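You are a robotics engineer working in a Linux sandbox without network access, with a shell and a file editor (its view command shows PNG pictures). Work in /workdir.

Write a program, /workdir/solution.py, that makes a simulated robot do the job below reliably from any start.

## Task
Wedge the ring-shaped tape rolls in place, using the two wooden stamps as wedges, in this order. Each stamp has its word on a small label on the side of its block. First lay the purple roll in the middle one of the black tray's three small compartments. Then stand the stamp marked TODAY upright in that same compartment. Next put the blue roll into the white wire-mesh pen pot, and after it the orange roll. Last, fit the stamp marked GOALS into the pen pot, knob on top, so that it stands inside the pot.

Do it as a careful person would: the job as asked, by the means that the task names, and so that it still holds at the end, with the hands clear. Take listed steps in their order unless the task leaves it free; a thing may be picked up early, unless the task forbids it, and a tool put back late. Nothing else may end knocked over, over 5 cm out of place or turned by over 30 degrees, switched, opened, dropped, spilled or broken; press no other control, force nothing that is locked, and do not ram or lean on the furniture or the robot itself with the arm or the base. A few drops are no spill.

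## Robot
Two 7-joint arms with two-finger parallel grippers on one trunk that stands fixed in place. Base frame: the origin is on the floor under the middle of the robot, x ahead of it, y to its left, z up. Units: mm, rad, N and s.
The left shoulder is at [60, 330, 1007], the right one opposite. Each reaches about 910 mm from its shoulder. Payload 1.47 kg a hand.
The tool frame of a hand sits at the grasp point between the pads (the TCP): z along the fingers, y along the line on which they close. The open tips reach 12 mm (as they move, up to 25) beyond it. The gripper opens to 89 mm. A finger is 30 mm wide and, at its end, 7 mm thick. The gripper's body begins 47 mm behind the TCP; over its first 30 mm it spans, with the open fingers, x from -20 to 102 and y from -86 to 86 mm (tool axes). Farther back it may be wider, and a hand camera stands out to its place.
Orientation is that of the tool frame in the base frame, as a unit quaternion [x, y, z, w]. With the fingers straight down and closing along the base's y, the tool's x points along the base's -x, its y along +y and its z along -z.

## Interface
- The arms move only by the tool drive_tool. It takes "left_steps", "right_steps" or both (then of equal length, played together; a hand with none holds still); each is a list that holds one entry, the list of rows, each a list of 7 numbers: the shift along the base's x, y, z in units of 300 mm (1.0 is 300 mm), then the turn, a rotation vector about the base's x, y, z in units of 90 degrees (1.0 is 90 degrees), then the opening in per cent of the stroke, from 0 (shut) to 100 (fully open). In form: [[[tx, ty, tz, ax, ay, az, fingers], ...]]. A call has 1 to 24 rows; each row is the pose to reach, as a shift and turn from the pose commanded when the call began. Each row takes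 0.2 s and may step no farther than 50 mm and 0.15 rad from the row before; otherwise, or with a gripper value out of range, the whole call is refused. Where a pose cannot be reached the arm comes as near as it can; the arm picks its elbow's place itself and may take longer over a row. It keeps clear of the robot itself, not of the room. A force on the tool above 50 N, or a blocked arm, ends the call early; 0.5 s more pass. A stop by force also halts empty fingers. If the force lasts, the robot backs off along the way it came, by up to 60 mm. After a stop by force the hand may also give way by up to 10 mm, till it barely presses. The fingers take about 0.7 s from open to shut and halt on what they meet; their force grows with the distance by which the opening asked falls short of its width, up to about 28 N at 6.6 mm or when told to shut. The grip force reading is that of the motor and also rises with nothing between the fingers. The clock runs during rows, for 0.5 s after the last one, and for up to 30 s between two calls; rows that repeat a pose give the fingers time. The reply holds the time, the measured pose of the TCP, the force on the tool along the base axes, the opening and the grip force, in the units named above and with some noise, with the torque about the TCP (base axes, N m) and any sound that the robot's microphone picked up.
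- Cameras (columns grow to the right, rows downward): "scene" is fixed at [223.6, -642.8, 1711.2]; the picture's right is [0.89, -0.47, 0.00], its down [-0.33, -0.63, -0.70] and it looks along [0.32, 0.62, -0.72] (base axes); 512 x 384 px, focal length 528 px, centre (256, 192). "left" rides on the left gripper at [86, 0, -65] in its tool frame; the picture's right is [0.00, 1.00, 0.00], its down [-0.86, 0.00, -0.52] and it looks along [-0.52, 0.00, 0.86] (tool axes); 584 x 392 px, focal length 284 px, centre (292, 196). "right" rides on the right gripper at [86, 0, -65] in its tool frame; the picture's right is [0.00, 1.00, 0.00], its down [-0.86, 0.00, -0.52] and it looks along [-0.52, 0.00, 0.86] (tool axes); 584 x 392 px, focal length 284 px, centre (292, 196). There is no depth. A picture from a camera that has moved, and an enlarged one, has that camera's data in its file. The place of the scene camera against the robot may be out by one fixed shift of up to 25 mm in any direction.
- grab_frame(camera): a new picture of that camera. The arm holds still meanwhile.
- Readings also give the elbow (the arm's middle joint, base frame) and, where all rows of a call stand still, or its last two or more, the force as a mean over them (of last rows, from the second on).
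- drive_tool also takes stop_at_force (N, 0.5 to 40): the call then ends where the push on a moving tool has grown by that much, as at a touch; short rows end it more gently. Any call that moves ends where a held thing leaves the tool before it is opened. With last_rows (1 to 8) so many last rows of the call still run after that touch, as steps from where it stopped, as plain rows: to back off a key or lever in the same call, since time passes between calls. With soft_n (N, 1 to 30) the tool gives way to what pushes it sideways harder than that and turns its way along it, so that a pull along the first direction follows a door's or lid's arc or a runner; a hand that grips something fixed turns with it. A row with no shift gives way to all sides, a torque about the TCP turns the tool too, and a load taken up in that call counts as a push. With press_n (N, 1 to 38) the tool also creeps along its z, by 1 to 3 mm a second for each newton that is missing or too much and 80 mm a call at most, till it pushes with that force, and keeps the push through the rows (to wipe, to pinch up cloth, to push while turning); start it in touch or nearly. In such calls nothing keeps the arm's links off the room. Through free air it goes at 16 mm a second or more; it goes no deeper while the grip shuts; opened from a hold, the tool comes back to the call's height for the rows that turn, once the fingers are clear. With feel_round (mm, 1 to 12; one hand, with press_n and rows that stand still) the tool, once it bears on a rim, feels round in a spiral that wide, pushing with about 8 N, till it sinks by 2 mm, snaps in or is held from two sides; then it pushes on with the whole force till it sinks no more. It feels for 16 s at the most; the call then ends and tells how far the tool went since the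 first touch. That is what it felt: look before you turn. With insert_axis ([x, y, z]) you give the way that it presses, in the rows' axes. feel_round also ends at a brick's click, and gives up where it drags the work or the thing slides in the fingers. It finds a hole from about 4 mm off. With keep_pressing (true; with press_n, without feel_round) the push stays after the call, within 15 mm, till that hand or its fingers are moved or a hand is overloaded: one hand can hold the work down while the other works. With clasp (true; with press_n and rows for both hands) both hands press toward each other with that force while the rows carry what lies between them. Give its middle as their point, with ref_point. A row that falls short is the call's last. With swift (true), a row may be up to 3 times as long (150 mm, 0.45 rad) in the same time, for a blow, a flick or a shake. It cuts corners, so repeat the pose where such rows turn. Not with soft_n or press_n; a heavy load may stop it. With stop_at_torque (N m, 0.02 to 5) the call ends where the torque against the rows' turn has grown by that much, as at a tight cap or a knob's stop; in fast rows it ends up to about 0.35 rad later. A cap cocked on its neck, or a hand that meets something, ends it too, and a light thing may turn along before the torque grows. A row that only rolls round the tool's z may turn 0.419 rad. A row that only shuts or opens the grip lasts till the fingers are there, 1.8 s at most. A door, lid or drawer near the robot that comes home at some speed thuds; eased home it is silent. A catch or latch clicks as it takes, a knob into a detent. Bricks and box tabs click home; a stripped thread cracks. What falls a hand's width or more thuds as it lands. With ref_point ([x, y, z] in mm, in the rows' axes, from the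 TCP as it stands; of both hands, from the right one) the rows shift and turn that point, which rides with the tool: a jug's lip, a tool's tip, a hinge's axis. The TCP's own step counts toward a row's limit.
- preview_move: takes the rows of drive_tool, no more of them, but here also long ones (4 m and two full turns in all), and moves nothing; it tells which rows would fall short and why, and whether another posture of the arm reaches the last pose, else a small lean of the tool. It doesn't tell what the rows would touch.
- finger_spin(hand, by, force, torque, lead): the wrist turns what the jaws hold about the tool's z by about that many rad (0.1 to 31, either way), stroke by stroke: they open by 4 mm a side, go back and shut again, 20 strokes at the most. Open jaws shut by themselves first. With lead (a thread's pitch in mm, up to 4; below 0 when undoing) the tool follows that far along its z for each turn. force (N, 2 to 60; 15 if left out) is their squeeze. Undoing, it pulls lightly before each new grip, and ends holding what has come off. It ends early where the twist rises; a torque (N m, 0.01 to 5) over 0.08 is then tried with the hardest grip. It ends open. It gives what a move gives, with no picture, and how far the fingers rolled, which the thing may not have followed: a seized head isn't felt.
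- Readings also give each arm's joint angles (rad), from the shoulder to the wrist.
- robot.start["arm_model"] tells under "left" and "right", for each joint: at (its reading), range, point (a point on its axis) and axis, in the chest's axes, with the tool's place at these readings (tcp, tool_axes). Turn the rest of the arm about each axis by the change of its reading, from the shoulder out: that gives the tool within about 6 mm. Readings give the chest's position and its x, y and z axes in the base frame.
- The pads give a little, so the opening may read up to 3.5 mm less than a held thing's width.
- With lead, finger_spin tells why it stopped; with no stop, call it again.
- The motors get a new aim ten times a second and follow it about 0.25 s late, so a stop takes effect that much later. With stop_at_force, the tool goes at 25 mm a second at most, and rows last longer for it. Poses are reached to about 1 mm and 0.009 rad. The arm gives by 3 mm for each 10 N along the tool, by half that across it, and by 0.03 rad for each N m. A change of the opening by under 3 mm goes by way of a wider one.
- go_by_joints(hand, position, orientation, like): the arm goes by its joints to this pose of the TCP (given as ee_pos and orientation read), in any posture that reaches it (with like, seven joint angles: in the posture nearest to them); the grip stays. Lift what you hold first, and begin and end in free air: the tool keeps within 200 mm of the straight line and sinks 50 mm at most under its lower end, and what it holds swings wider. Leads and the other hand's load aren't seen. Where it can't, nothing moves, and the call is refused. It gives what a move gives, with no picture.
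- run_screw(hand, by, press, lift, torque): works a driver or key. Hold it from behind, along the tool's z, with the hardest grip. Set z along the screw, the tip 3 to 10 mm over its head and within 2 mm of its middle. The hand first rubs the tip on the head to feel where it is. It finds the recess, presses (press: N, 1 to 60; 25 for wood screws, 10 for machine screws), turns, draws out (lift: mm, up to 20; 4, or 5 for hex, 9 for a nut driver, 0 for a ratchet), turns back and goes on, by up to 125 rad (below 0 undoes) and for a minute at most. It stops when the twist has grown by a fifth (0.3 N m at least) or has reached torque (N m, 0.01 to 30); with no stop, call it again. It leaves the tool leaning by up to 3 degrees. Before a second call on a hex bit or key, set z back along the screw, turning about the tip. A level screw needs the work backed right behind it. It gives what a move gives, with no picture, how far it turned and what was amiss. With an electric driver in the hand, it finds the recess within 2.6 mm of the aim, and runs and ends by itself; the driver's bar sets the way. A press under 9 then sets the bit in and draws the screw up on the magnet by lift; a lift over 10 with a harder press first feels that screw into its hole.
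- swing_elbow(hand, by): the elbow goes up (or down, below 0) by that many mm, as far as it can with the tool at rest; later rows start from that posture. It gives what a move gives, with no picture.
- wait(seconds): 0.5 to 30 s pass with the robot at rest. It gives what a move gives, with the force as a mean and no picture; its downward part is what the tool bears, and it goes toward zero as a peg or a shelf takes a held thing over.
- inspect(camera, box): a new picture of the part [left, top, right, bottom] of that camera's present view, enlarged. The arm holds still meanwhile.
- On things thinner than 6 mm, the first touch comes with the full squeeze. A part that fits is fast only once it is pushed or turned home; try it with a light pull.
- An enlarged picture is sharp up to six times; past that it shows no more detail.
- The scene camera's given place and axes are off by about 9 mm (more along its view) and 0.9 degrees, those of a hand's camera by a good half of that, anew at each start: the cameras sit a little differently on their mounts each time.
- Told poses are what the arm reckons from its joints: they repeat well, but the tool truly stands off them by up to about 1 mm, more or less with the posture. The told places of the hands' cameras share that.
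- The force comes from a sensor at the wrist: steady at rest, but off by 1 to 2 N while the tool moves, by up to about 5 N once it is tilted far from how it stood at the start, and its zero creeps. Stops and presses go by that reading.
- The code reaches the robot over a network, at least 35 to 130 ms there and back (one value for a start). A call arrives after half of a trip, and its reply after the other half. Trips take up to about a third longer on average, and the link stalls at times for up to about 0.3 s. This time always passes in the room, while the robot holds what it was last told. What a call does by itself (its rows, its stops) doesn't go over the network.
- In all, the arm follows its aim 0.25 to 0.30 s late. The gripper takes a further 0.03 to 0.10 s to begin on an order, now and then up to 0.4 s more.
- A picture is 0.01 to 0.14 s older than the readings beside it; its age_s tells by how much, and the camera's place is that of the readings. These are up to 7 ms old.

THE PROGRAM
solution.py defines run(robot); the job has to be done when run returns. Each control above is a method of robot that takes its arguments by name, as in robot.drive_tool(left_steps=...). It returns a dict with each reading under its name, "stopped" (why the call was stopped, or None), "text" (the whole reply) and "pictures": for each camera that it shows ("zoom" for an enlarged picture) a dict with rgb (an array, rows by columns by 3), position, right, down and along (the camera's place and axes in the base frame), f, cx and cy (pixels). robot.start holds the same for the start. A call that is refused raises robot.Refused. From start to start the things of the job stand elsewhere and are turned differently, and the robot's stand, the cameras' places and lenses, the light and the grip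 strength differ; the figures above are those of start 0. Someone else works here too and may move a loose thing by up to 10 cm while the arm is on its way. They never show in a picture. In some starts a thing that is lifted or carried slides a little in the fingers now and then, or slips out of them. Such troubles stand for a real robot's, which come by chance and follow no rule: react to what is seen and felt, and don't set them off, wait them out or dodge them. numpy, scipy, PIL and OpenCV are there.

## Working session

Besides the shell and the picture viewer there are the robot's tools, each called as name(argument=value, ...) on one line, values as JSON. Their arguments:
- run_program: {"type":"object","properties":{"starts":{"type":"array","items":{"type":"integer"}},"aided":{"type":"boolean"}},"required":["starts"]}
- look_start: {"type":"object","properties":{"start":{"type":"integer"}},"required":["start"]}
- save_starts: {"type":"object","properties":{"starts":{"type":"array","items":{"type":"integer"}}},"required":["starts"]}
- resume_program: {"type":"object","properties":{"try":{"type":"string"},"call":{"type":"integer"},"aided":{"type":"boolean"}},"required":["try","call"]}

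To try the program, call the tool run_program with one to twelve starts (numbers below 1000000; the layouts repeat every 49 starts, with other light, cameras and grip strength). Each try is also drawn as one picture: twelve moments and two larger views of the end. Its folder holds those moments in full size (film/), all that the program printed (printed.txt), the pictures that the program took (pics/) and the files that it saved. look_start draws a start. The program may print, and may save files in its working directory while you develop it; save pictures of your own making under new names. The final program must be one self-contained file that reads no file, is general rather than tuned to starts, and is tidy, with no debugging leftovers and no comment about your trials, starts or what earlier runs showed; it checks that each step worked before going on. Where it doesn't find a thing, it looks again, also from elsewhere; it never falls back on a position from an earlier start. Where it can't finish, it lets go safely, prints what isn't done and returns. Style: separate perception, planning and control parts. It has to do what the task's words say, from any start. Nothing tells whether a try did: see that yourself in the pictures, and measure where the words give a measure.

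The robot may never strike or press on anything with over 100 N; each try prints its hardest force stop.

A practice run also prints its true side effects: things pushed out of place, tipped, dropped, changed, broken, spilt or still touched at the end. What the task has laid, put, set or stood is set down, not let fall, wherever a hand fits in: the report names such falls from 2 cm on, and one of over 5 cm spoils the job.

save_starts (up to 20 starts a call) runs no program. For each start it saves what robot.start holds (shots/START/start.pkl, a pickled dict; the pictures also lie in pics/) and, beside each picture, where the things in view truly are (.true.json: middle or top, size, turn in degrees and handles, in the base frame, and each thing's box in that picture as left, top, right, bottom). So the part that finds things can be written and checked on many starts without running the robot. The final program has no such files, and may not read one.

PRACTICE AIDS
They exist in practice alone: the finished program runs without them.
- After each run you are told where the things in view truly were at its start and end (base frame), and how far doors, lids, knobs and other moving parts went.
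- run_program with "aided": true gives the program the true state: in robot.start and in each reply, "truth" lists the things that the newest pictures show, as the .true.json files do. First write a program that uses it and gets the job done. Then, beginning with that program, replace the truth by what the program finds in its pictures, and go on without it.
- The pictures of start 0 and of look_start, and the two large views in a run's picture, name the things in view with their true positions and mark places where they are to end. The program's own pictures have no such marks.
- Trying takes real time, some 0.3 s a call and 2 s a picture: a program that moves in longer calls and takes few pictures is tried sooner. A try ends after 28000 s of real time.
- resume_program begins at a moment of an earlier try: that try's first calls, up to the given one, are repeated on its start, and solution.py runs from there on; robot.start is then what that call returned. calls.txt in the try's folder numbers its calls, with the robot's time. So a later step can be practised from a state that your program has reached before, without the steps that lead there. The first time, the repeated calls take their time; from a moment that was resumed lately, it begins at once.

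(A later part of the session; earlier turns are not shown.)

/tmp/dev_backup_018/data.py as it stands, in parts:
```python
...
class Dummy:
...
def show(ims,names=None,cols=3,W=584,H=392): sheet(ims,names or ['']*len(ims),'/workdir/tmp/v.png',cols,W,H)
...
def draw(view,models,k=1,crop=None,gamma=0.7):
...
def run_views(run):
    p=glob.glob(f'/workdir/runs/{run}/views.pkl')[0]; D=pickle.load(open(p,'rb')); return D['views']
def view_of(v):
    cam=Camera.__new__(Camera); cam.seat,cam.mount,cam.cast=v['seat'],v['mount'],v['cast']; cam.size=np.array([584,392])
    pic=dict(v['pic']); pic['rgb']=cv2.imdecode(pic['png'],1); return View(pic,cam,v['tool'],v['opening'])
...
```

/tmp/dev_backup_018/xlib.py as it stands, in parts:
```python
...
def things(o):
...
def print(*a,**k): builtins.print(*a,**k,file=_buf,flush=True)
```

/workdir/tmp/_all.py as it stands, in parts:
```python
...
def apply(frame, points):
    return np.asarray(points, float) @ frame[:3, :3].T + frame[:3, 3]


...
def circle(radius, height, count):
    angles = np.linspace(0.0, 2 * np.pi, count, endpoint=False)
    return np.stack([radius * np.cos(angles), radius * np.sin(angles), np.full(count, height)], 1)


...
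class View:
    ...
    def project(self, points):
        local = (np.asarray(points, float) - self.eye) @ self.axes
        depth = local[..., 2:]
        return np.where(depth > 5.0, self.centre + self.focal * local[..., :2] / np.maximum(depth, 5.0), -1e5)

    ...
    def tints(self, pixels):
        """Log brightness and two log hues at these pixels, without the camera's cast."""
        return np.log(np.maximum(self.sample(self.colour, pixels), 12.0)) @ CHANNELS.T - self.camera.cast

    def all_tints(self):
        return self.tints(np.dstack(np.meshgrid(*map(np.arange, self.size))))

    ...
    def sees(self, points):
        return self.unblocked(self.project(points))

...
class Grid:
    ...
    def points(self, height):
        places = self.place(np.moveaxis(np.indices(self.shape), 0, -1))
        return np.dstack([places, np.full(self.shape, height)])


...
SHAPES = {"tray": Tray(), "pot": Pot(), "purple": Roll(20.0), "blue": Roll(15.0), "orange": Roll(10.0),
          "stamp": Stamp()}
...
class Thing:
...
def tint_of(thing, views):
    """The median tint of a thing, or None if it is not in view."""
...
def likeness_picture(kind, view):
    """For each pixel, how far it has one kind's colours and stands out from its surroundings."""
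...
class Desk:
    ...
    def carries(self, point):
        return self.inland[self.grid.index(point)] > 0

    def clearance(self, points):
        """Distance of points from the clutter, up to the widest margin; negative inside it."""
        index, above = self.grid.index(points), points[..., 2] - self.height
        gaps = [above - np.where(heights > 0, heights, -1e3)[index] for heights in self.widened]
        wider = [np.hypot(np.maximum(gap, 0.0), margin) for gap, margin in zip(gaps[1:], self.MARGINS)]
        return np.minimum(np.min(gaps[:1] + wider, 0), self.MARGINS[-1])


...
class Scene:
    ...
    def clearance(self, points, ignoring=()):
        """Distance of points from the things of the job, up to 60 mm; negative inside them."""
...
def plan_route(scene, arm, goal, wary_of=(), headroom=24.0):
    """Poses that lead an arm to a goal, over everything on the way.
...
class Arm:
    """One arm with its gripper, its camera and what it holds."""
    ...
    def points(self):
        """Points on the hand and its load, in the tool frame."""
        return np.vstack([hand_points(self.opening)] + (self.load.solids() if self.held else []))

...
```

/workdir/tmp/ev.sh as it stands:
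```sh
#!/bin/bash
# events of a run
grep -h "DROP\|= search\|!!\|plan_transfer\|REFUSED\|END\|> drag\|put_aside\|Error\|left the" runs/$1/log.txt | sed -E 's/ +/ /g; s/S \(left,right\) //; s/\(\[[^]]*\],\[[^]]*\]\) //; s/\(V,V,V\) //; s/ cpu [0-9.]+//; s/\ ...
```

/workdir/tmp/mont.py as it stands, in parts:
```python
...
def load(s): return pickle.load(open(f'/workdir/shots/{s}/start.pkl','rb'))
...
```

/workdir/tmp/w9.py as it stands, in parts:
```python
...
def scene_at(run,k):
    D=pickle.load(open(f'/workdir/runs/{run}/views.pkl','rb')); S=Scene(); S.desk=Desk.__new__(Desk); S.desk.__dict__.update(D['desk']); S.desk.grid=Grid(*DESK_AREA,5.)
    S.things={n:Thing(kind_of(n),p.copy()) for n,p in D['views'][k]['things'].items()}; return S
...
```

```bash
cd /workdir && tmp/ev.sh 019_start16 | head -50; echo; tmp/ev.sh 019_start18 | head -40
```

```text
 44.2 c28 = plan_transfer purple RollInCell -> T(5.9 right w42+15 [660.1 -294.9 789.4 y-30 l20 r-0] RollInCell)
 71.6 c35 DROP purple [758.2 -136.4 836.3 y8.7 t32.2]
 75.5 c38 !! Trouble test drop
 94.9 c46 = search purple -> ((0.86,purple[722.8 -110.9 753.5 y-63.6 t0.0]),(0.45,purple[723.2 -110.6 749.5 y-0.0 t0.0]),(0.07,purple[789.7 -157.2 858
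 94.9 c46 = plan_transfer purple RollInCell -> T(inf None None None)
 94.9 c46 > drag right purple [728.6 -110.9 795.5 y0 l20 r0] [733.1 -137.7 795.5 y0 l20 r0]
 139.4 c58 = search purple (V,V) -> ((0.89,purple[729.7 -135.9 753.5 y154.2 t0.0]),(0.56,purple[728.7 -139.0 749.5 y-0.0 t0.0])) ERR [ 0.7 0.1 -0.5] 
 139.4 c58 = plan_transfer purple RollInCell -> T(7.6 right w42+15 [728.0 -134.4 793.5 y-41 l20 r0] RollInCell)
 185.6 c85 = plan_transfer TODAY StampInCell -> T(1.4 right w31+15 [725.1 -369.3 815.3 y34 l28 r-0] StampInCell) 
 205.1 c93 DROP TODAY [764.4 -73.3 834.0 y158.2 t23.3]
 209.0 c96 !! Trouble test drop
 226.0 c103 = search TODAY (V,V) -> ((0.79,stamp[698.2 -45.4 788.0 y72 l72 r-0])) ERR [-0.5 -0.1 -0.2] yaw -0.4
 226.0 c103 = plan_transfer TODAY StampInCell -> T(20.7 left w16+15 [712.7 -30.7 818.5 y-18 l25 r18] OnDesk)
 280.2 c129 = search TODAY -> ((0.79,stamp[595.2 43.7 765.6 y62.9 t90.2])) ERR [-0.5 0.5 0.5] yaw -0.1
 280.2 c129 = plan_transfer TODAY StampInCell -> T(7.0 right w31+15 [536.4 73.8 781.8 y153 l-38 r-0] StampInCell) 
 344.9 c155 = plan_transfer blue RollInPot -> T(3.5 left w42+15 [576.1 255.2 777.7 y60 l-0 r0] RollInPot)
 368.1 c164 DROP blue [708.8 284.6 893.4 y43.2 t24.4]
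 372.0 c167 !! Trouble test drop
 383.4 c173 = search blue -> ((0.58,blue[714.0 279.5 753.6 y29.2 t1.0]),(0.30,blue[688.3 100.5 835.5 y-112.7 t61.2]),(0.30,blue[676.4 64.5 818.9 y-168
 393.7 c177 = search blue (V,V) -> ((0.65,blue[714.7 279.1 753.7 y172.7 t0.7]),(0.46,blue[715.8 279.7 749.5 y-0.0 t0.0])) ERR [-0.4 0.1 0.2]
 393.7 c177 = plan_transfer orange RollInPot -> T(4.0 left w42+15 [602.9 502.9 775.7 y-0 l0 r0] RollInPot) 
 408.7 c184 DROP orange [649.4 334.8 885.7 y-0.0 t23.6]
 412.8 c187 !! Trouble test drop
 420.8 c193 = search orange -> ((0.80,orange[650.1 335.4 749.5 y-0.0 t0.0]),(0.80,orange[650.2 335.4 749.5 y-4.1 t0.0]),(0.29,orange[513.6 166.4 816.7
 420.8 c193 = plan_transfer orange RollInPot -> T(5.9 left w42+15 [650.1 335.4 775.8 y120 l0 r0] RollInPot) 
 451.1 c210 = plan_transfer GOALS StampInPot -> T(5.9 right w31+15 [521.8 -423.1 816.0 y-34 l-0 r0] OnDesk)
 482.9 c219 DROP GOALS [474.5 209.6 821.9 y137.5 t51.2]
 486.8 c222 !! Trouble test drop
 511.4 c231 = search GOALS -> ((0.11,stamp[427.8 200.8 828.3 y112.3 t99.4])) ERR [-325.2 260.7 29. ] yaw -31.7
 529.5 c238 = search GOALS -> ()
 575.6 c266 = search GOALS (V,V,V,..12) ((180.00,-820.00),(1080.00,760.00)) -> ((0.31,stamp[984.3 358.9 795.1 y-70 l47 r-50])) ERR [225.3 383.2 -15. ]
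 587.9 c269 = search GOALS (V) -> ((0.11,stamp[980.4 354.0 838.4 y-88 l18 r-29]),(0.10,stamp[993.3 344.5 835.8 y-81 l-29 r-18]),(0.08,stamp[1026.1 366
 597.2 c273 = search GOALS (V,V) -> ((0.35,stamp[795.0 -37.4 824.7 y52 l-7 r-12])) ERR [-2.1 7.5 -6.2] yaw 89.7 
 630.0 c294 = search GOALS (V,V,V,..8) ((180.00,-820.00),(1080.00,760.00)) -> ((0.28,stamp[788.7 -45.6 828.3 y-78 l-12 r8])) ERR [-5.9 5.1 -2.6] yaw -
 659.9 c302 = search GOALS (V,V) -> ((0.32,stamp[796.7 -61.4 813.3 y-66 l-32 r10])) ERR [ -4.7 -0.7 -12.3] yaw -36.5 
 663.9 c304 = search GOALS (V) -> ((0.11,stamp[980.2 333.2 832.2 y-90 l-7 r-41])) ERR [217.6 382.2 10. ] yaw -49.2
 663.9 c304 !! Hopeless lost sight of the GOALS thing
 671.8 c306 END ['fit the GOALS stamp into the pen pot'] 

 42.8 c28 = plan_transfer purple RollInCell -> T(4.1 right w42+15 [557.1 -247.5 779.7 y-30 l-0 r-0] RollInCell)
 63.6 c31 !! Trouble the purple thing was moved
 63.6 c31 = plan_transfer purple RollInCell -> T(3.8 right w42+15 [549.5 -293.9 779.7 y-30 l0 r-0] RollInCell)
 69.3 c33 !! Trouble the purple thing was moved
 69.3 c33 = plan_transfer purple RollInCell -> T(3.7 right w42+15 [547.9 -304.6 779.7 y-30 l0 r-0] RollInCell)
 85.0 c40 DROP purple [503.6 -82.8 832.9 y52.4 t32.2]
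 89.0 c43 !! Trouble test drop
 97.3 c49 = search purple -> ((0.86,purple[502.9 -128.9 753.9 y-45.5 t0.0]),(0.42,purple[503.2 -129.5 749.9 y-0.0 t0.0]),(0.14,purple[525.1 -15.3 849.
 97.3 c49 = plan_transfer purple RollInCell -> T(7.0 right w42+15 [502.9 -128.9 783.7 y30 l0 r0] RollInCell)
 133.4 c69 = plan_transfer TODAY StampInCell -> T(0.9 left w31+15 [397.0 -249.5 816.4 y2 l-0 r0] StampInCell) 
 182.2 c92 = plan_transfer blue RollInPot -> T(3.8 left w42+15 [525.6 308.7 778.2 y30 l-0 r0] RollInPot)
 198.6 c99 DROP blue [599.9 257.7 889.4 y33.9 t34.7]
 202.4 c102 !! Trouble test drop
 212.9 c108 = search blue -> ((0.63,blue[636.1 250.5 753.6 y114.6 t1.1]),(0.39,blue[634.9 250.2 749.9 y0.0 t0.0]),(0.18,blue[582.4 238.5 863.4 y12.5 t
 227.1 c114 = search blue -> ((0.68,blue[635.9 250.7 754.2 y-58.0 t1.1]),(0.32,blue[635.7 247.4 749.9 y0.0 t0.0])) ERR [-0.2 -0.4 0.7]
 227.1 c114 = plan_transfer orange RollInPot -> T(4.1 left w42+15 [401.9 342.1 776.2 y45 l0 r0] RollInPot) 
 241.8 c121 DROP orange [627.2 259.7 893.7 y44.6 t21.4]
 246.1 c124 !! Trouble test drop
 258.0 c130 = search orange -> ((0.46,orange[526.6 72.9 844.7 y52.3 t47.5]),(0.43,orange[599.8 137.5 788.5 y-144.5 t67.3]),(0.35,orange[519.4 126.8 76
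 270.8 c136 = search orange -> ((0.24,orange[508.8 -16.5 803.2 y-157.3 t58.0])) ERR [-1.4 36.6 41.9]
 282.1 c142 = search orange -> ((0.32,orange[670.2 129.6 765.8 y179.8 t86.4])) ERR [ 34.3 -126.4 5.1]
 294.7 c148 = search orange -> ((0.31,orange[378.1 146.4 797.7 y81.2 t83.2])) ERR [-132.8 200.6 34.3]
 310.2 c155 = search orange -> ((0.25,orange[488.2 128.3 784.7 y174.0 t82.7])) ERR [-17.5 177.4 21.4]
 352.8 c183 = search orange (V,V,V,..12) ((180.00,-820.00),(1080.00,760.00)) -> ((0.15,orange[811.8 512.8 755.0 y-147.3 t14.1])) ERR [192.2 241.9 -9.2
 364.5 c185 = search orange (V) -> ((0.17,orange[752.5 512.1 896.7 y179.3 t85.9])) ERR [133.5 235.2 128.1]
 388.9 c204 = search orange (V,V,V,..8) ((180.00,-820.00),(1080.00,760.00)) -> ((0.26,orange[510.9 -19.9 803.6 y-104.5 t63.2])) ERR [ 0.5 33.9 41.9]
 411.5 c211 = search orange -> ((0.34,orange[439.3 -11.3 871.6 y-88.4 t83.4])) ERR [-61.8 42.7 108.2]
 411.5 c211 !! Hopeless lost sight of the orange thing
 422.6 c213 END ['put the orange roll into the pen pot', 'fit the GOALS stamp into the pen pot'] 
```

```bash
cd /workdir && awk '$2=="c89"{f=1} $2=="c125"{exit} f' runs/019_start12/log.txt | grep -v VIEW | sed -E 's/ +/ /g; s/ q [-0-9. ]+/ /; s/STOP the push.*/STOP push/' | cut -c1-190 | head -70
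```

```text
 209.2 c89 = search TODAY (V,V,V) ([584.8 -68.4],[704.8 51.6]) -> ((0.66,stamp[628.6 -60.5 797.6 y-125 l-58 r29]),(0.24,stamp[646.0 13.6 818.8 y-142.8 t97.5]),(0.22,stamp[639.0 -41.2 785.5 y
 209.2 c89 = plan_transfer S (left,right) TODAY StampInCell -> T(18.3 left w31+15 [645.0 -7.6 788.0 y-93 l5 r0] OnDesk) cpu 12.6
 209.2 c89 > take TODAY T(18.3 left w31+15 [645.0 -7.6 788.0 y-93 l5 r0] OnDesk)
 230.2 c90 . drive l 21 [645.9 -7.0 844.2 y-93 l5 r0] w 46.1 F [0.0, 0.6, 0.2] 
 230.2 c91 = track TODAY (V) -> True [628.8 -58.9 797.6 y-125 l-58 r29] s0.74 ERR [ 0.3 1. -0.5] yaw 0.5 
 234.2 c92 . drive l 12 f [645.0 -5.8 786.9 y-93 l5 r-0] w 46.1 F [-0.5, 0.3, 0.7] 
 235.6 c93 . drive l 2 [644.8 -6.1 786.9 y-93 l5 r-0] w 30.7 F [-0.4, 0.2, 0.5] 
 237.1 c94 . drive l 4 [644.7 -6.5 812.5 y-93 l5 r-0] w 30.7 F [-0.5, 0.5, 0.0] 
 237.1 c95 = fit_held stamp[628.2 -59.3 823.2 y-125 l-58 r29] V -> [627.9 -60.0 825.1 y-127 l-55 r29] s0.58 d[ 2.2 0.1 0.9 -1.7 2.5 0.9] ERR [-0.5 -1.1 -0.7] yaw 1.2 cpu 1.1
 237.1 c95 > line_up left OnDesk
 242.0 c96 . drive l 15 [502.1 89.0 819.7 y-14 l3 r-2] w 30.7 F [-0.2, -1.1, 16.4] 
 243.7 c97 . drive l 5 [499.0 90.9 811.3 y-14 l3 r-1] w 31.3 F [0.9, -0.4, 15.2] 
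 243.7 c98 = fit_held stamp[548.5 63.5 821.5 y-47 l-57 r29] V -> [548.5 63.5 821.5 y-47 l-57 r29] s0.27 d[0. 0. 0. 0. 0. 0.] ERR [2.7 0.8 1.2] yaw -29.7 cpu 1.1
 243.7 c98 < line_up -> [548.0 63.8 793.6 y-47 l-58 r29] 
 243.7 c98 > lower left OnDesk [548.0 63.8 793.6 y-47 l-58 r29]
 246.0 c99 . drive l 3 f [499.1 91.1 811.0 y-14 l2 r-1] w 30.7 F [-0.2, 0.6, 1.7] STOP stopped in row 2 (left hand): the force on the tool changed by as much as was asked; the c 
 246.9 c100 . drive l 1 [499.2 91.0 811.2 y-14 l3 r-1] w 30.7 F [-0.1, 0.2, 1.2] 
 246.9 c100 < lower -> False 
 246.9 c100 > line_up left OnDesk
 247.7 c101 . drive l 1 [499.2 90.9 811.3 y-14 l2 r-2] w 30.7 F [-0.5, -0.1, 0.6] 
 247.7 c102 = fit_held stamp[548.8 63.5 821.0 y-47 l-58 r29] V -> [546.5 65.3 817.7 y-43 l-63 r31] s0.38 d[-5. -0.2 -1.1 0.4 -4.6 -1.1] ERR [-1. 2.4 0.3] yaw -34.6 cpu 1.6
 250.3 c103 . drive l 1 [501.5 89.2 811.9 y-14 l7 r-1] w 30.7 F [-0.3, -0.5, 5.2] 
 250.3 c104 = fit_held stamp[547.9 63.4 822.6 y-47 l-58 r29] V -> [547.9 63.4 822.6 y-47 l-58 r29] s0.36 d[0. 0. 0. 0. 0. 0.] ERR [-1.2 2.3 0.4] yaw -28.3 cpu 1.4
 250.3 c104 < line_up -> [548.0 63.8 793.6 y-47 l-58 r29] 
 250.3 c104 > lower left OnDesk [548.0 63.8 793.6 y-47 l-58 r29]
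 252.9 c105 . drive l 3 f [501.2 90.1 811.8 y-15 l7 r-1] w 30.7 F [0.2, 0.2, 1.2] STOP stopped in row 2 (left hand): the force on the tool changed by as much as was asked; the c 
 253.7 c106 . drive l 1 [501.1 89.9 812.0 y-15 l7 r-1] w 30.7 F [0.2, -0.4, 0.9] 
 253.7 c106 < lower -> False 
 253.7 c106 > line_up left OnDesk
 254.6 c107 . drive l 1 [501.6 89.7 811.9 y-15 l7 r-2] w 30.7 F [-2.3, 0.4, 5.1] 
 254.6 c108 = fit_held stamp[547.6 63.2 822.3 y-47 l-58 r29] V -> [547.6 63.2 822.3 y-47 l-58 r29] s0.33 d[0. 0. 0. 0. 0. 0.] ERR [-1.2 2.7 0.3] yaw -28.1 cpu 1.4
 254.6 c108 < line_up -> [548.0 63.8 793.6 y-47 l-58 r29] 
 254.6 c108 > lower left OnDesk [548.0 63.8 793.6 y-47 l-58 r29]
 257.3 c109 . drive l 3 f [502.3 89.8 811.9 y-15 l7 r-2] w 30.7 F [0.7, 0.3, 1.2] STOP stopped in row 3 (left hand): the force on the tool changed by as much as was asked; the c 
 258.2 c110 . drive l 1 [502.2 89.7 811.9 y-15 l7 r-2] w 30.7 F [0.5, 0.8, 1.4] 
 258.2 c110 < lower -> False 
 258.2 c110 > put_aside left
 258.2 c110 > line_up left OnDesk
 258.2 c110 > line_up left OnDesk
 264.4 c111 . drive l 23 [510.6 69.3 810.0 y105 l7 r-2] w 30.4 F [-0.9, -0.9, 2.1] 
 264.4 c112 = fit_held stamp[510.0 122.4 820.6 y73 l-58 r29] V -> [510.0 122.4 820.6 y73 l-58 r29] s0.19 d[0. 0. 0. 0. 0. 0.] ERR [ 0.1 -7.2 -2.5] yaw -18.2 cpu 1.2
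 264.4 c112 < line_up -> [510.0 122.4 793.4 y73 l-58 r29] 
 264.4 c112 > lower left OnDesk [510.0 122.4 793.4 y73 l-58 r29]
 267.0 c113 . drive l 3 f [510.7 69.7 808.5 y105 l7 r-1] w 30.4 F [0.0, -0.8, 1.1] STOP stopped in row 3 (left hand): the force on the tool changed by as much as was asked; the c 
 267.8 c114 . drive l 1 [510.4 69.9 810.3 y105 l7 r-1] w 30.4 F [0.3, -0.6, 0.2] 
 267.8 c114 < lower -> False 
 267.8 c114 > line_up left OnDesk
 268.7 c115 . drive l 1 [510.5 69.9 810.2 y105 l7 r-2] w 30.4 F [0.3, 0.0, 0.0] 
 268.7 c116 = fit_held stamp[510.2 123.0 820.6 y73 l-58 r29] V -> [510.2 123.0 820.6 y73 l-58 r29] s0.17 d[0. 0. 0. 0. 0. 0.] ERR [ 0.1 -6.6 -2.4] yaw -17.5 cpu 1.2
 268.7 c116 < line_up -> [510.0 122.4 793.4 y73 l-58 r29] 
 268.7 c116 > lower left OnDesk [510.0 122.4 793.4 y73 l-58 r29]
 271.2 c117 . drive l 3 f [510.6 69.2 809.0 y105 l7 r-2] w 30.4 F [0.1, -0.4, 0.7] STOP stopped in row 3 (left hand): the force on the tool changed by as much as was asked; the c 
 272.0 c118 . drive l 1 [510.4 69.3 809.5 y105 l7 r-2] w 30.4 F [0.1, 0.1, 0.1] 
 272.0 c118 < lower -> False 
 272.0 c118 > line_up left OnDesk
 272.9 c119 . drive l 1 [510.5 69.3 810.5 y105 l7 r-2] w 30.4 F [-0.2, 0.2, -0.2] 
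 272.9 c120 = fit_held stamp[510.2 122.4 820.9 y73 l-58 r29] V -> [510.2 122.4 820.9 y73 l-58 r29] s0.18 d[0. 0. 0. 0. 0. 0.] ERR [ 0.1 -7.2 -3.1] yaw -17.5 cpu 1.1
 272.9 c120 < line_up -> [510.0 122.4 793.4 y73 l-58 r29] 
 272.9 c120 > lower left OnDesk [510.0 122.4 793.4 y73 l-58 r29]
 275.2 c121 . drive l 3 f [511.0 69.2 808.4 y105 l7 r-2] w 30.4 F [0.1, -0.3, 0.1] STOP stopped in row 3 (left hand): the force on the tool changed by as much as was asked; the c 
 276.5 c122 . drive l 2 f [510.9 69.0 808.2 y105 l7 r-2] w 30.4 F [0.1, -0.5, 0.5] STOP stopped in row 2 (left hand): the force on the tool changed by as much as was asked; the c 
 277.3 c123 . drive l 1 [510.4 70.1 810.4 y105 l7 r-2] w 30.4 F [0.2, -0.3, -0.1] 
 277.3 c123 < lower -> False 
 277.3 c123 > line_up left OnDesk
 283.0 c124 . drive l 23 [498.0 118.2 807.5 y-30 l6 r4] w 30.7 F [0.3, 1.1, 0.8] 
```

View /workdir/runs/019_start12/film.png

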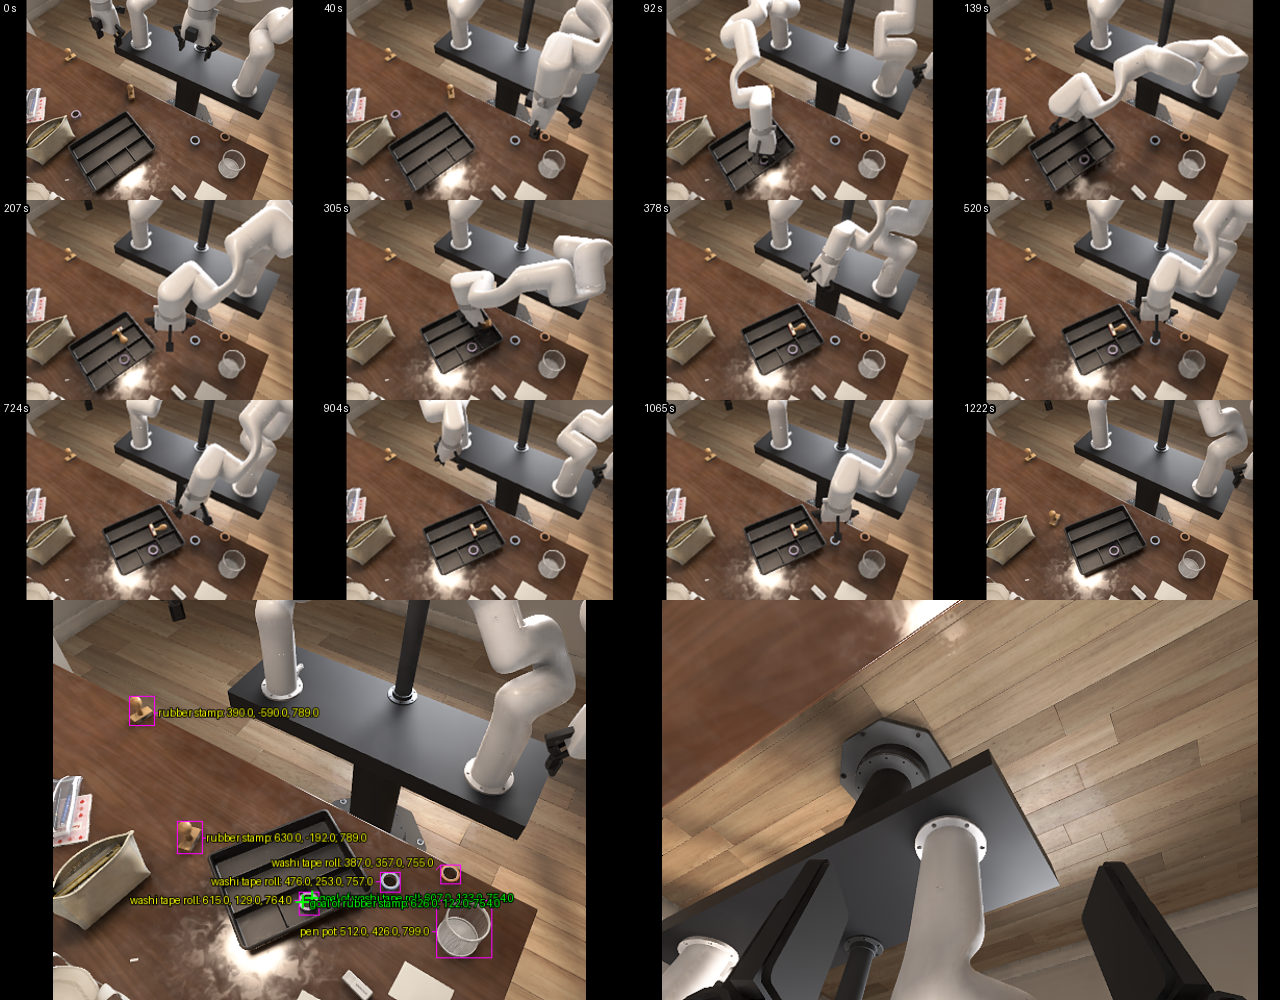

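```bash
cd /workdir && sed -n '94,98p' runs/019_start12/calls.txt | cut -c1-400; cat > tmp/x1.py <<'EOF'
import sys; sys.path.insert(0,'/workdir/dev'); sys.path.insert(0,'/workdir/tmp')
from data import *
from w9 import scene_at
V=run_views('019_start12'); last=None
for k,v in enumerate(V):
    t=[(t['top'],t['yaw']) for t in v['truth'] or () if t['name']=='tray' and 'top' in t]
    if t and t!=last and v['call']<200: print(k,v['call'],t); last=t
k=[k for k,v in enumerate(V) if v['call']==95][0]; S=scene_at('019_start12',k+1); v=V[k+1]
R=Dummy(pickle.load(open('shots/12/start.pkl','rb'))); a=Arm(R,'left'); a.pose=V[k]['tool']; a.held='TODAY'; a.load=Thing('stamp',v['load']); a.opening=30.7
r=plan_route(S,a,v['tool'],[None])
for T in r: P=apply(T,a.points()); print(T[:3,3].round(),'low',P[:,2].min().round(),'gap',S.clearance(P,['TODAY']).min().round())
show([draw(view_of(V[j]),[(SHAPES['stamp'],V[j]['tool']@v['load']),(SHAPES['tray'],V[j]['things']['tray'])]) for j in (k-1,k,k+1)])
EOF
python3 tmp/x1.py
```

```text
94 237.1 s drive_tool
95 237.1 s grab_frame
96 242.0 s drive_tool
97 243.7 s drive_tool
98 243.8 s grab_frame
0 4 [([726.0, 40.0, 754.0], 160.0)]
17 50 [([726.0, 41.0, 754.0], 160.0)]
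30 98 [([643.0, 121.0, 754.0], 169.0)]
32 104 [([646.0, 122.0, 754.0], 170.0)]
33 108 [([647.0, 122.0, 754.0], 170.0)]
34 112 [([639.0, 139.0, 754.0], 167.0)]
35 116 [([639.0, 140.0, 754.0], 166.0)]
36 120 [([638.0, 140.0, 754.0], 166.0)]
37 127 [([618.0, 106.0, 754.0], 153.0)]
38 133 [([619.0, 107.0, 754.0], 153.0)]
46 174 [([620.0, 107.0, 754.0], 153.0)]
47 183 [([625.0, 114.0, 754.0], 152.0)]
[645.  -6. 843.] low 809.0 gap 39.0
[634.   1. 843.] low 809.0 gap 37.0
[623.   9. 843.] low 809.0 gap 37.0
[611.  17. 843.] low 809.0 gap 35.0
[600.  24. 843.] low 809.0 gap 32.0
[589.  32. 843.] low 809.0 gap 28.0
[578.  39. 843.] low 809.0 gap 24.0
[567.  47. 843.] low 809.0 gap 24.0
[556.  54. 843.] low 809.0 gap 27.0
[544.  62. 843.] low 809.0 gap 31.0
[533.  69. 839.] low 805.0 gap 28.0
[522.  76. 836.] low 802.0 gap 24.0
[510.  84. 836.] low 802.0 gap 27.0
[499.  91. 836.] low 802.0 gap 33.0
[499.  91. 811.] low 777.0 gap 12.0
```

View /workdir/tmp/v.png

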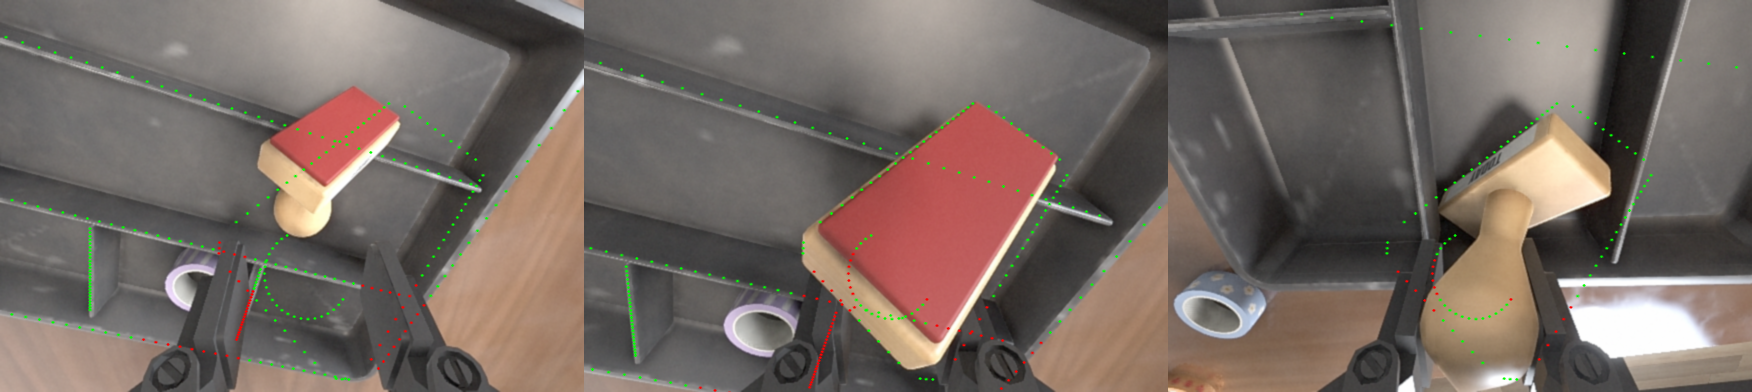

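```bash
cd /workdir && grep -n "line_up\|lower\|DROP" runs/019_start16/log.txt | tail -4 | cut -c1-150; awk '$2=="c210"{f=1} $2=="c220"{exit} f' runs/019_start16/log.txt | grep " drive" | sed -E 's/ +/ /g' | cut -c1-130; cat > tmp/x1.py <<'EOF'
import sys; sys.path.insert(0,'/workdir/dev'); sys.path.insert(0,'/workdir/tmp')
from data import *
from w9 import scene_at
S=scene_at('019_start16',40); print('edge', [ (y,[x for x in range(300,700,5) if S.desk.carries(np.array([x,y,0.]))][:1]) for y in (-400,0,200)])
run='019_start18'; V=run_views(run); ims=[]
for call in (114,130):
  k=[k for k,v in enumerate(V) if v['call']==call][0]; W=[view_of(v) for v in V[k-2:k+1]]
  for w in W:
    c=np.array([623,257,770.]); ims.append(draw(w,[],3,(c,300,300)))
    if call==130: w.colour=np.dstack([likeness_picture('orange',w)*255+12]*3); ims.append(draw(w,[],3,(c,300,300),1.0))
show(ims,None,5,300,300)
EOF
python3 tmp/x1.py
```

```text
318: 441.6 c203   > lower left RollInPot [714.4 278.9 850.9 y60.0 t0.0]
322: 445.1 c206   < lower  -> True  
343: 473.5 c217   > line_up right OnDesk
346: 482.9 c219     DROP GOALS [474.5 209.6 821.9 y137.5 t51.2]
 465.0 c211 . drive l 22 [270.1 470.0 1079.3 y30 l-0 r0] w 88.5 F [-0.1, -0.2, 0.3] q 0.5 -1.1 -0.6 2.3 -0.5 1.8 0.6 
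 468.4 c212 . drive r 13 [522.7 -423.4 860.3 y-34 l-0 r-0] w 45.5 F [0.2, -0.7, -0.2] q -2.1 -0.6 1.7 2.1 0.8 1.0 -0.2 
 471.1 c214 . drive r 9 f [522.7 -422.4 816.3 y-34 l0 r0] w 45.5 F [0.0, -0.3, -0.1] q -2.1 -0.7 1.9 2.2 0.8 0.9 -0.2 
 472.3 c215 . drive r 2 [522.3 -422.7 816.3 y-34 l0 r0] w 30.5 F [-0.4, -0.4, -0.1] q -2.1 -0.7 1.9 2.2 0.8 0.9 -0.2 
 473.5 c216 . drive r 3 [523.2 -423.6 839.6 y-34 l-0 r-0] w 30.5 F [-0.1, -0.2, -1.0] q -2.1 -0.7 1.8 2.1 0.8 1.0 -0.2 
 479.1 c218 . drive r 23 [584.5 0.4 875.1 y-21 l-0 r0] w 30.5 F [-0.1, -0.7, -0.7] q -1.9 -0.9 2.1 1.4 0.8 1.3 0.5 
 482.9 c219 . drive r 15 [508.5 171.0 864.5 y-26 l-46 r-25] w 30.5 F [-0.1, -0.2, -0.8] q -2.3 -1.0 2.5 1.1 1.3 1.6 0.4 
edge [(-400, [455]), (0, [455]), (200, [455])]
```

View /workdir/tmp/v.png

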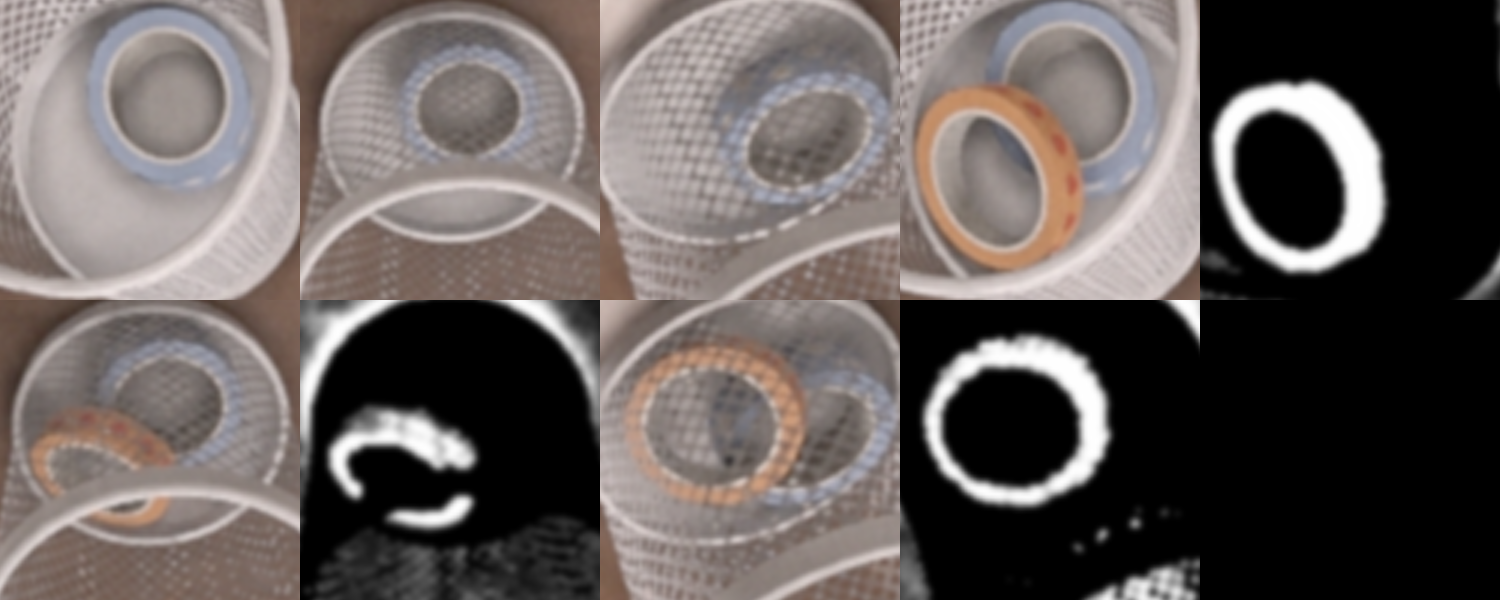

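```bash
cd /workdir && cat > tmp/x1.py <<'EOF'
import sys; sys.path.insert(0,'/workdir/dev'); sys.path.insert(0,'/workdir/tmp')
from data import *
from w9 import scene_at
def hs(t): return '%5.1f/%.2f/%.1f'%(np.degrees(np.arctan2(t[2],t[1])),np.hypot(t[1],t[2]),t[0])
for p in sorted(glob.glob('runs/013*/views.pkl')+glob.glob('runs/019*/views.pkl')):
    run=p.split('/')[1]; V=run_views(run); S=scene_at(run,12)
    for v in V[:12]: v['cast']=[u for u in V[12:] if u['hand']==v['hand']][0]['cast']; v['mount']=[u for u in V[12:] if u['hand']==v['hand']][0]['mount']
    W=[view_of(v) for v in V[:12]]; o=S.things['orange']
    ring=Thing('orange',o.pose); pts=apply(o.pose,circle(34,0,24)); d=np.median(np.vstack([w.tints(w.project(pts))[w.sees(pts)] for w in W]),0)
    print(run,'desk',hs(np.r_[0,S.desk.hues]),'near',hs(d),'orange',hs(tint_of(o,W)),'stamp',hs(tint_of(S.things['TODAY'],W)))
run='019_start18'; V=run_views(run); k=[k for k,v in enumerate(V) if v['call']==130][0]
for v in V[k-2:k+1]:
    w=view_of(v); c=w.project(np.array([619,272,769.])).astype(int); s=np.s_[c[1]-25:c[1]+25,c[0]-25:c[0]+25]; m=likeness_picture('orange',w)[s]>0.8; print(hs(np.median(w.all_tints()[s][m],0)))
EOF
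python3 tmp/x1.py
```

```text
013_start10 desk  39.6/0.45/0.0 near  37.9/0.45/4.2 orange  46.0/0.48/5.0 stamp  66.7/0.39/5.3
013_start11 desk  35.1/0.33/0.0 near  37.0/0.29/4.4 orange  45.6/0.47/4.9 stamp  57.4/0.47/5.1
013_start12 desk  35.9/0.36/0.0 near  34.3/0.35/4.4 orange  45.9/0.45/5.2 stamp  58.9/0.49/5.0
013_start13 desk  36.6/0.39/0.0 near  31.3/0.32/4.3 orange  44.6/0.52/4.9 stamp  56.0/0.49/4.9
013_start14 desk  37.1/0.41/0.0 near  37.4/0.42/4.2 orange  43.7/0.44/5.0 stamp  62.2/0.42/5.2
013_start15 desk  33.2/0.35/0.0 near  34.6/0.31/4.4 orange  46.9/0.41/5.0 stamp  59.1/0.51/5.1
013_start2 desk  36.6/0.39/0.0 near  35.2/0.37/4.3 orange  44.0/0.44/5.0 stamp  57.6/0.47/4.9
013_start4 desk  36.6/0.39/0.0 near  34.0/0.34/4.1 orange  42.8/0.50/4.7 stamp  57.0/0.47/4.8
013_start5 desk  39.3/0.43/0.0 near  38.0/0.43/3.9 orange  44.4/0.49/4.7 stamp  57.4/0.48/5.0
013_start6 desk  37.6/0.44/0.0 near  37.9/0.44/4.1 orange  43.6/0.53/4.7 stamp  60.0/0.45/5.2
013_start7 desk  33.2/0.35/0.0 near  29.3/0.30/4.4 orange  46.8/0.47/5.1 stamp  57.7/0.47/5.1
013_start8 desk  36.6/0.39/0.0 near  35.8/0.38/4.2 orange  45.2/0.47/4.9 stamp  56.2/0.49/5.0
019_start12 desk  35.9/0.36/0.0 near  34.3/0.34/4.4 orange  45.6/0.45/5.2 stamp  58.0/0.49/5.0
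019_start16 desk  36.6/0.39/0.0 near  34.8/0.36/4.3 orange  48.2/0.46/5.0 stamp  58.6/0.49/5.1
019_start18 desk  35.1/0.33/0.0 near  32.1/0.30/4.3 orange  44.9/0.44/4.9 stamp  55.5/0.51/4.8Traceback (most recent call last):
  File "/workdir/tmp/x1.py", line 8, in <module>
    W=[view_of(v) for v in V[:12]]; o=S.things['orange']
                                      ~~~~~~~~^^^^^^^^^^
KeyError: 'orange'
```

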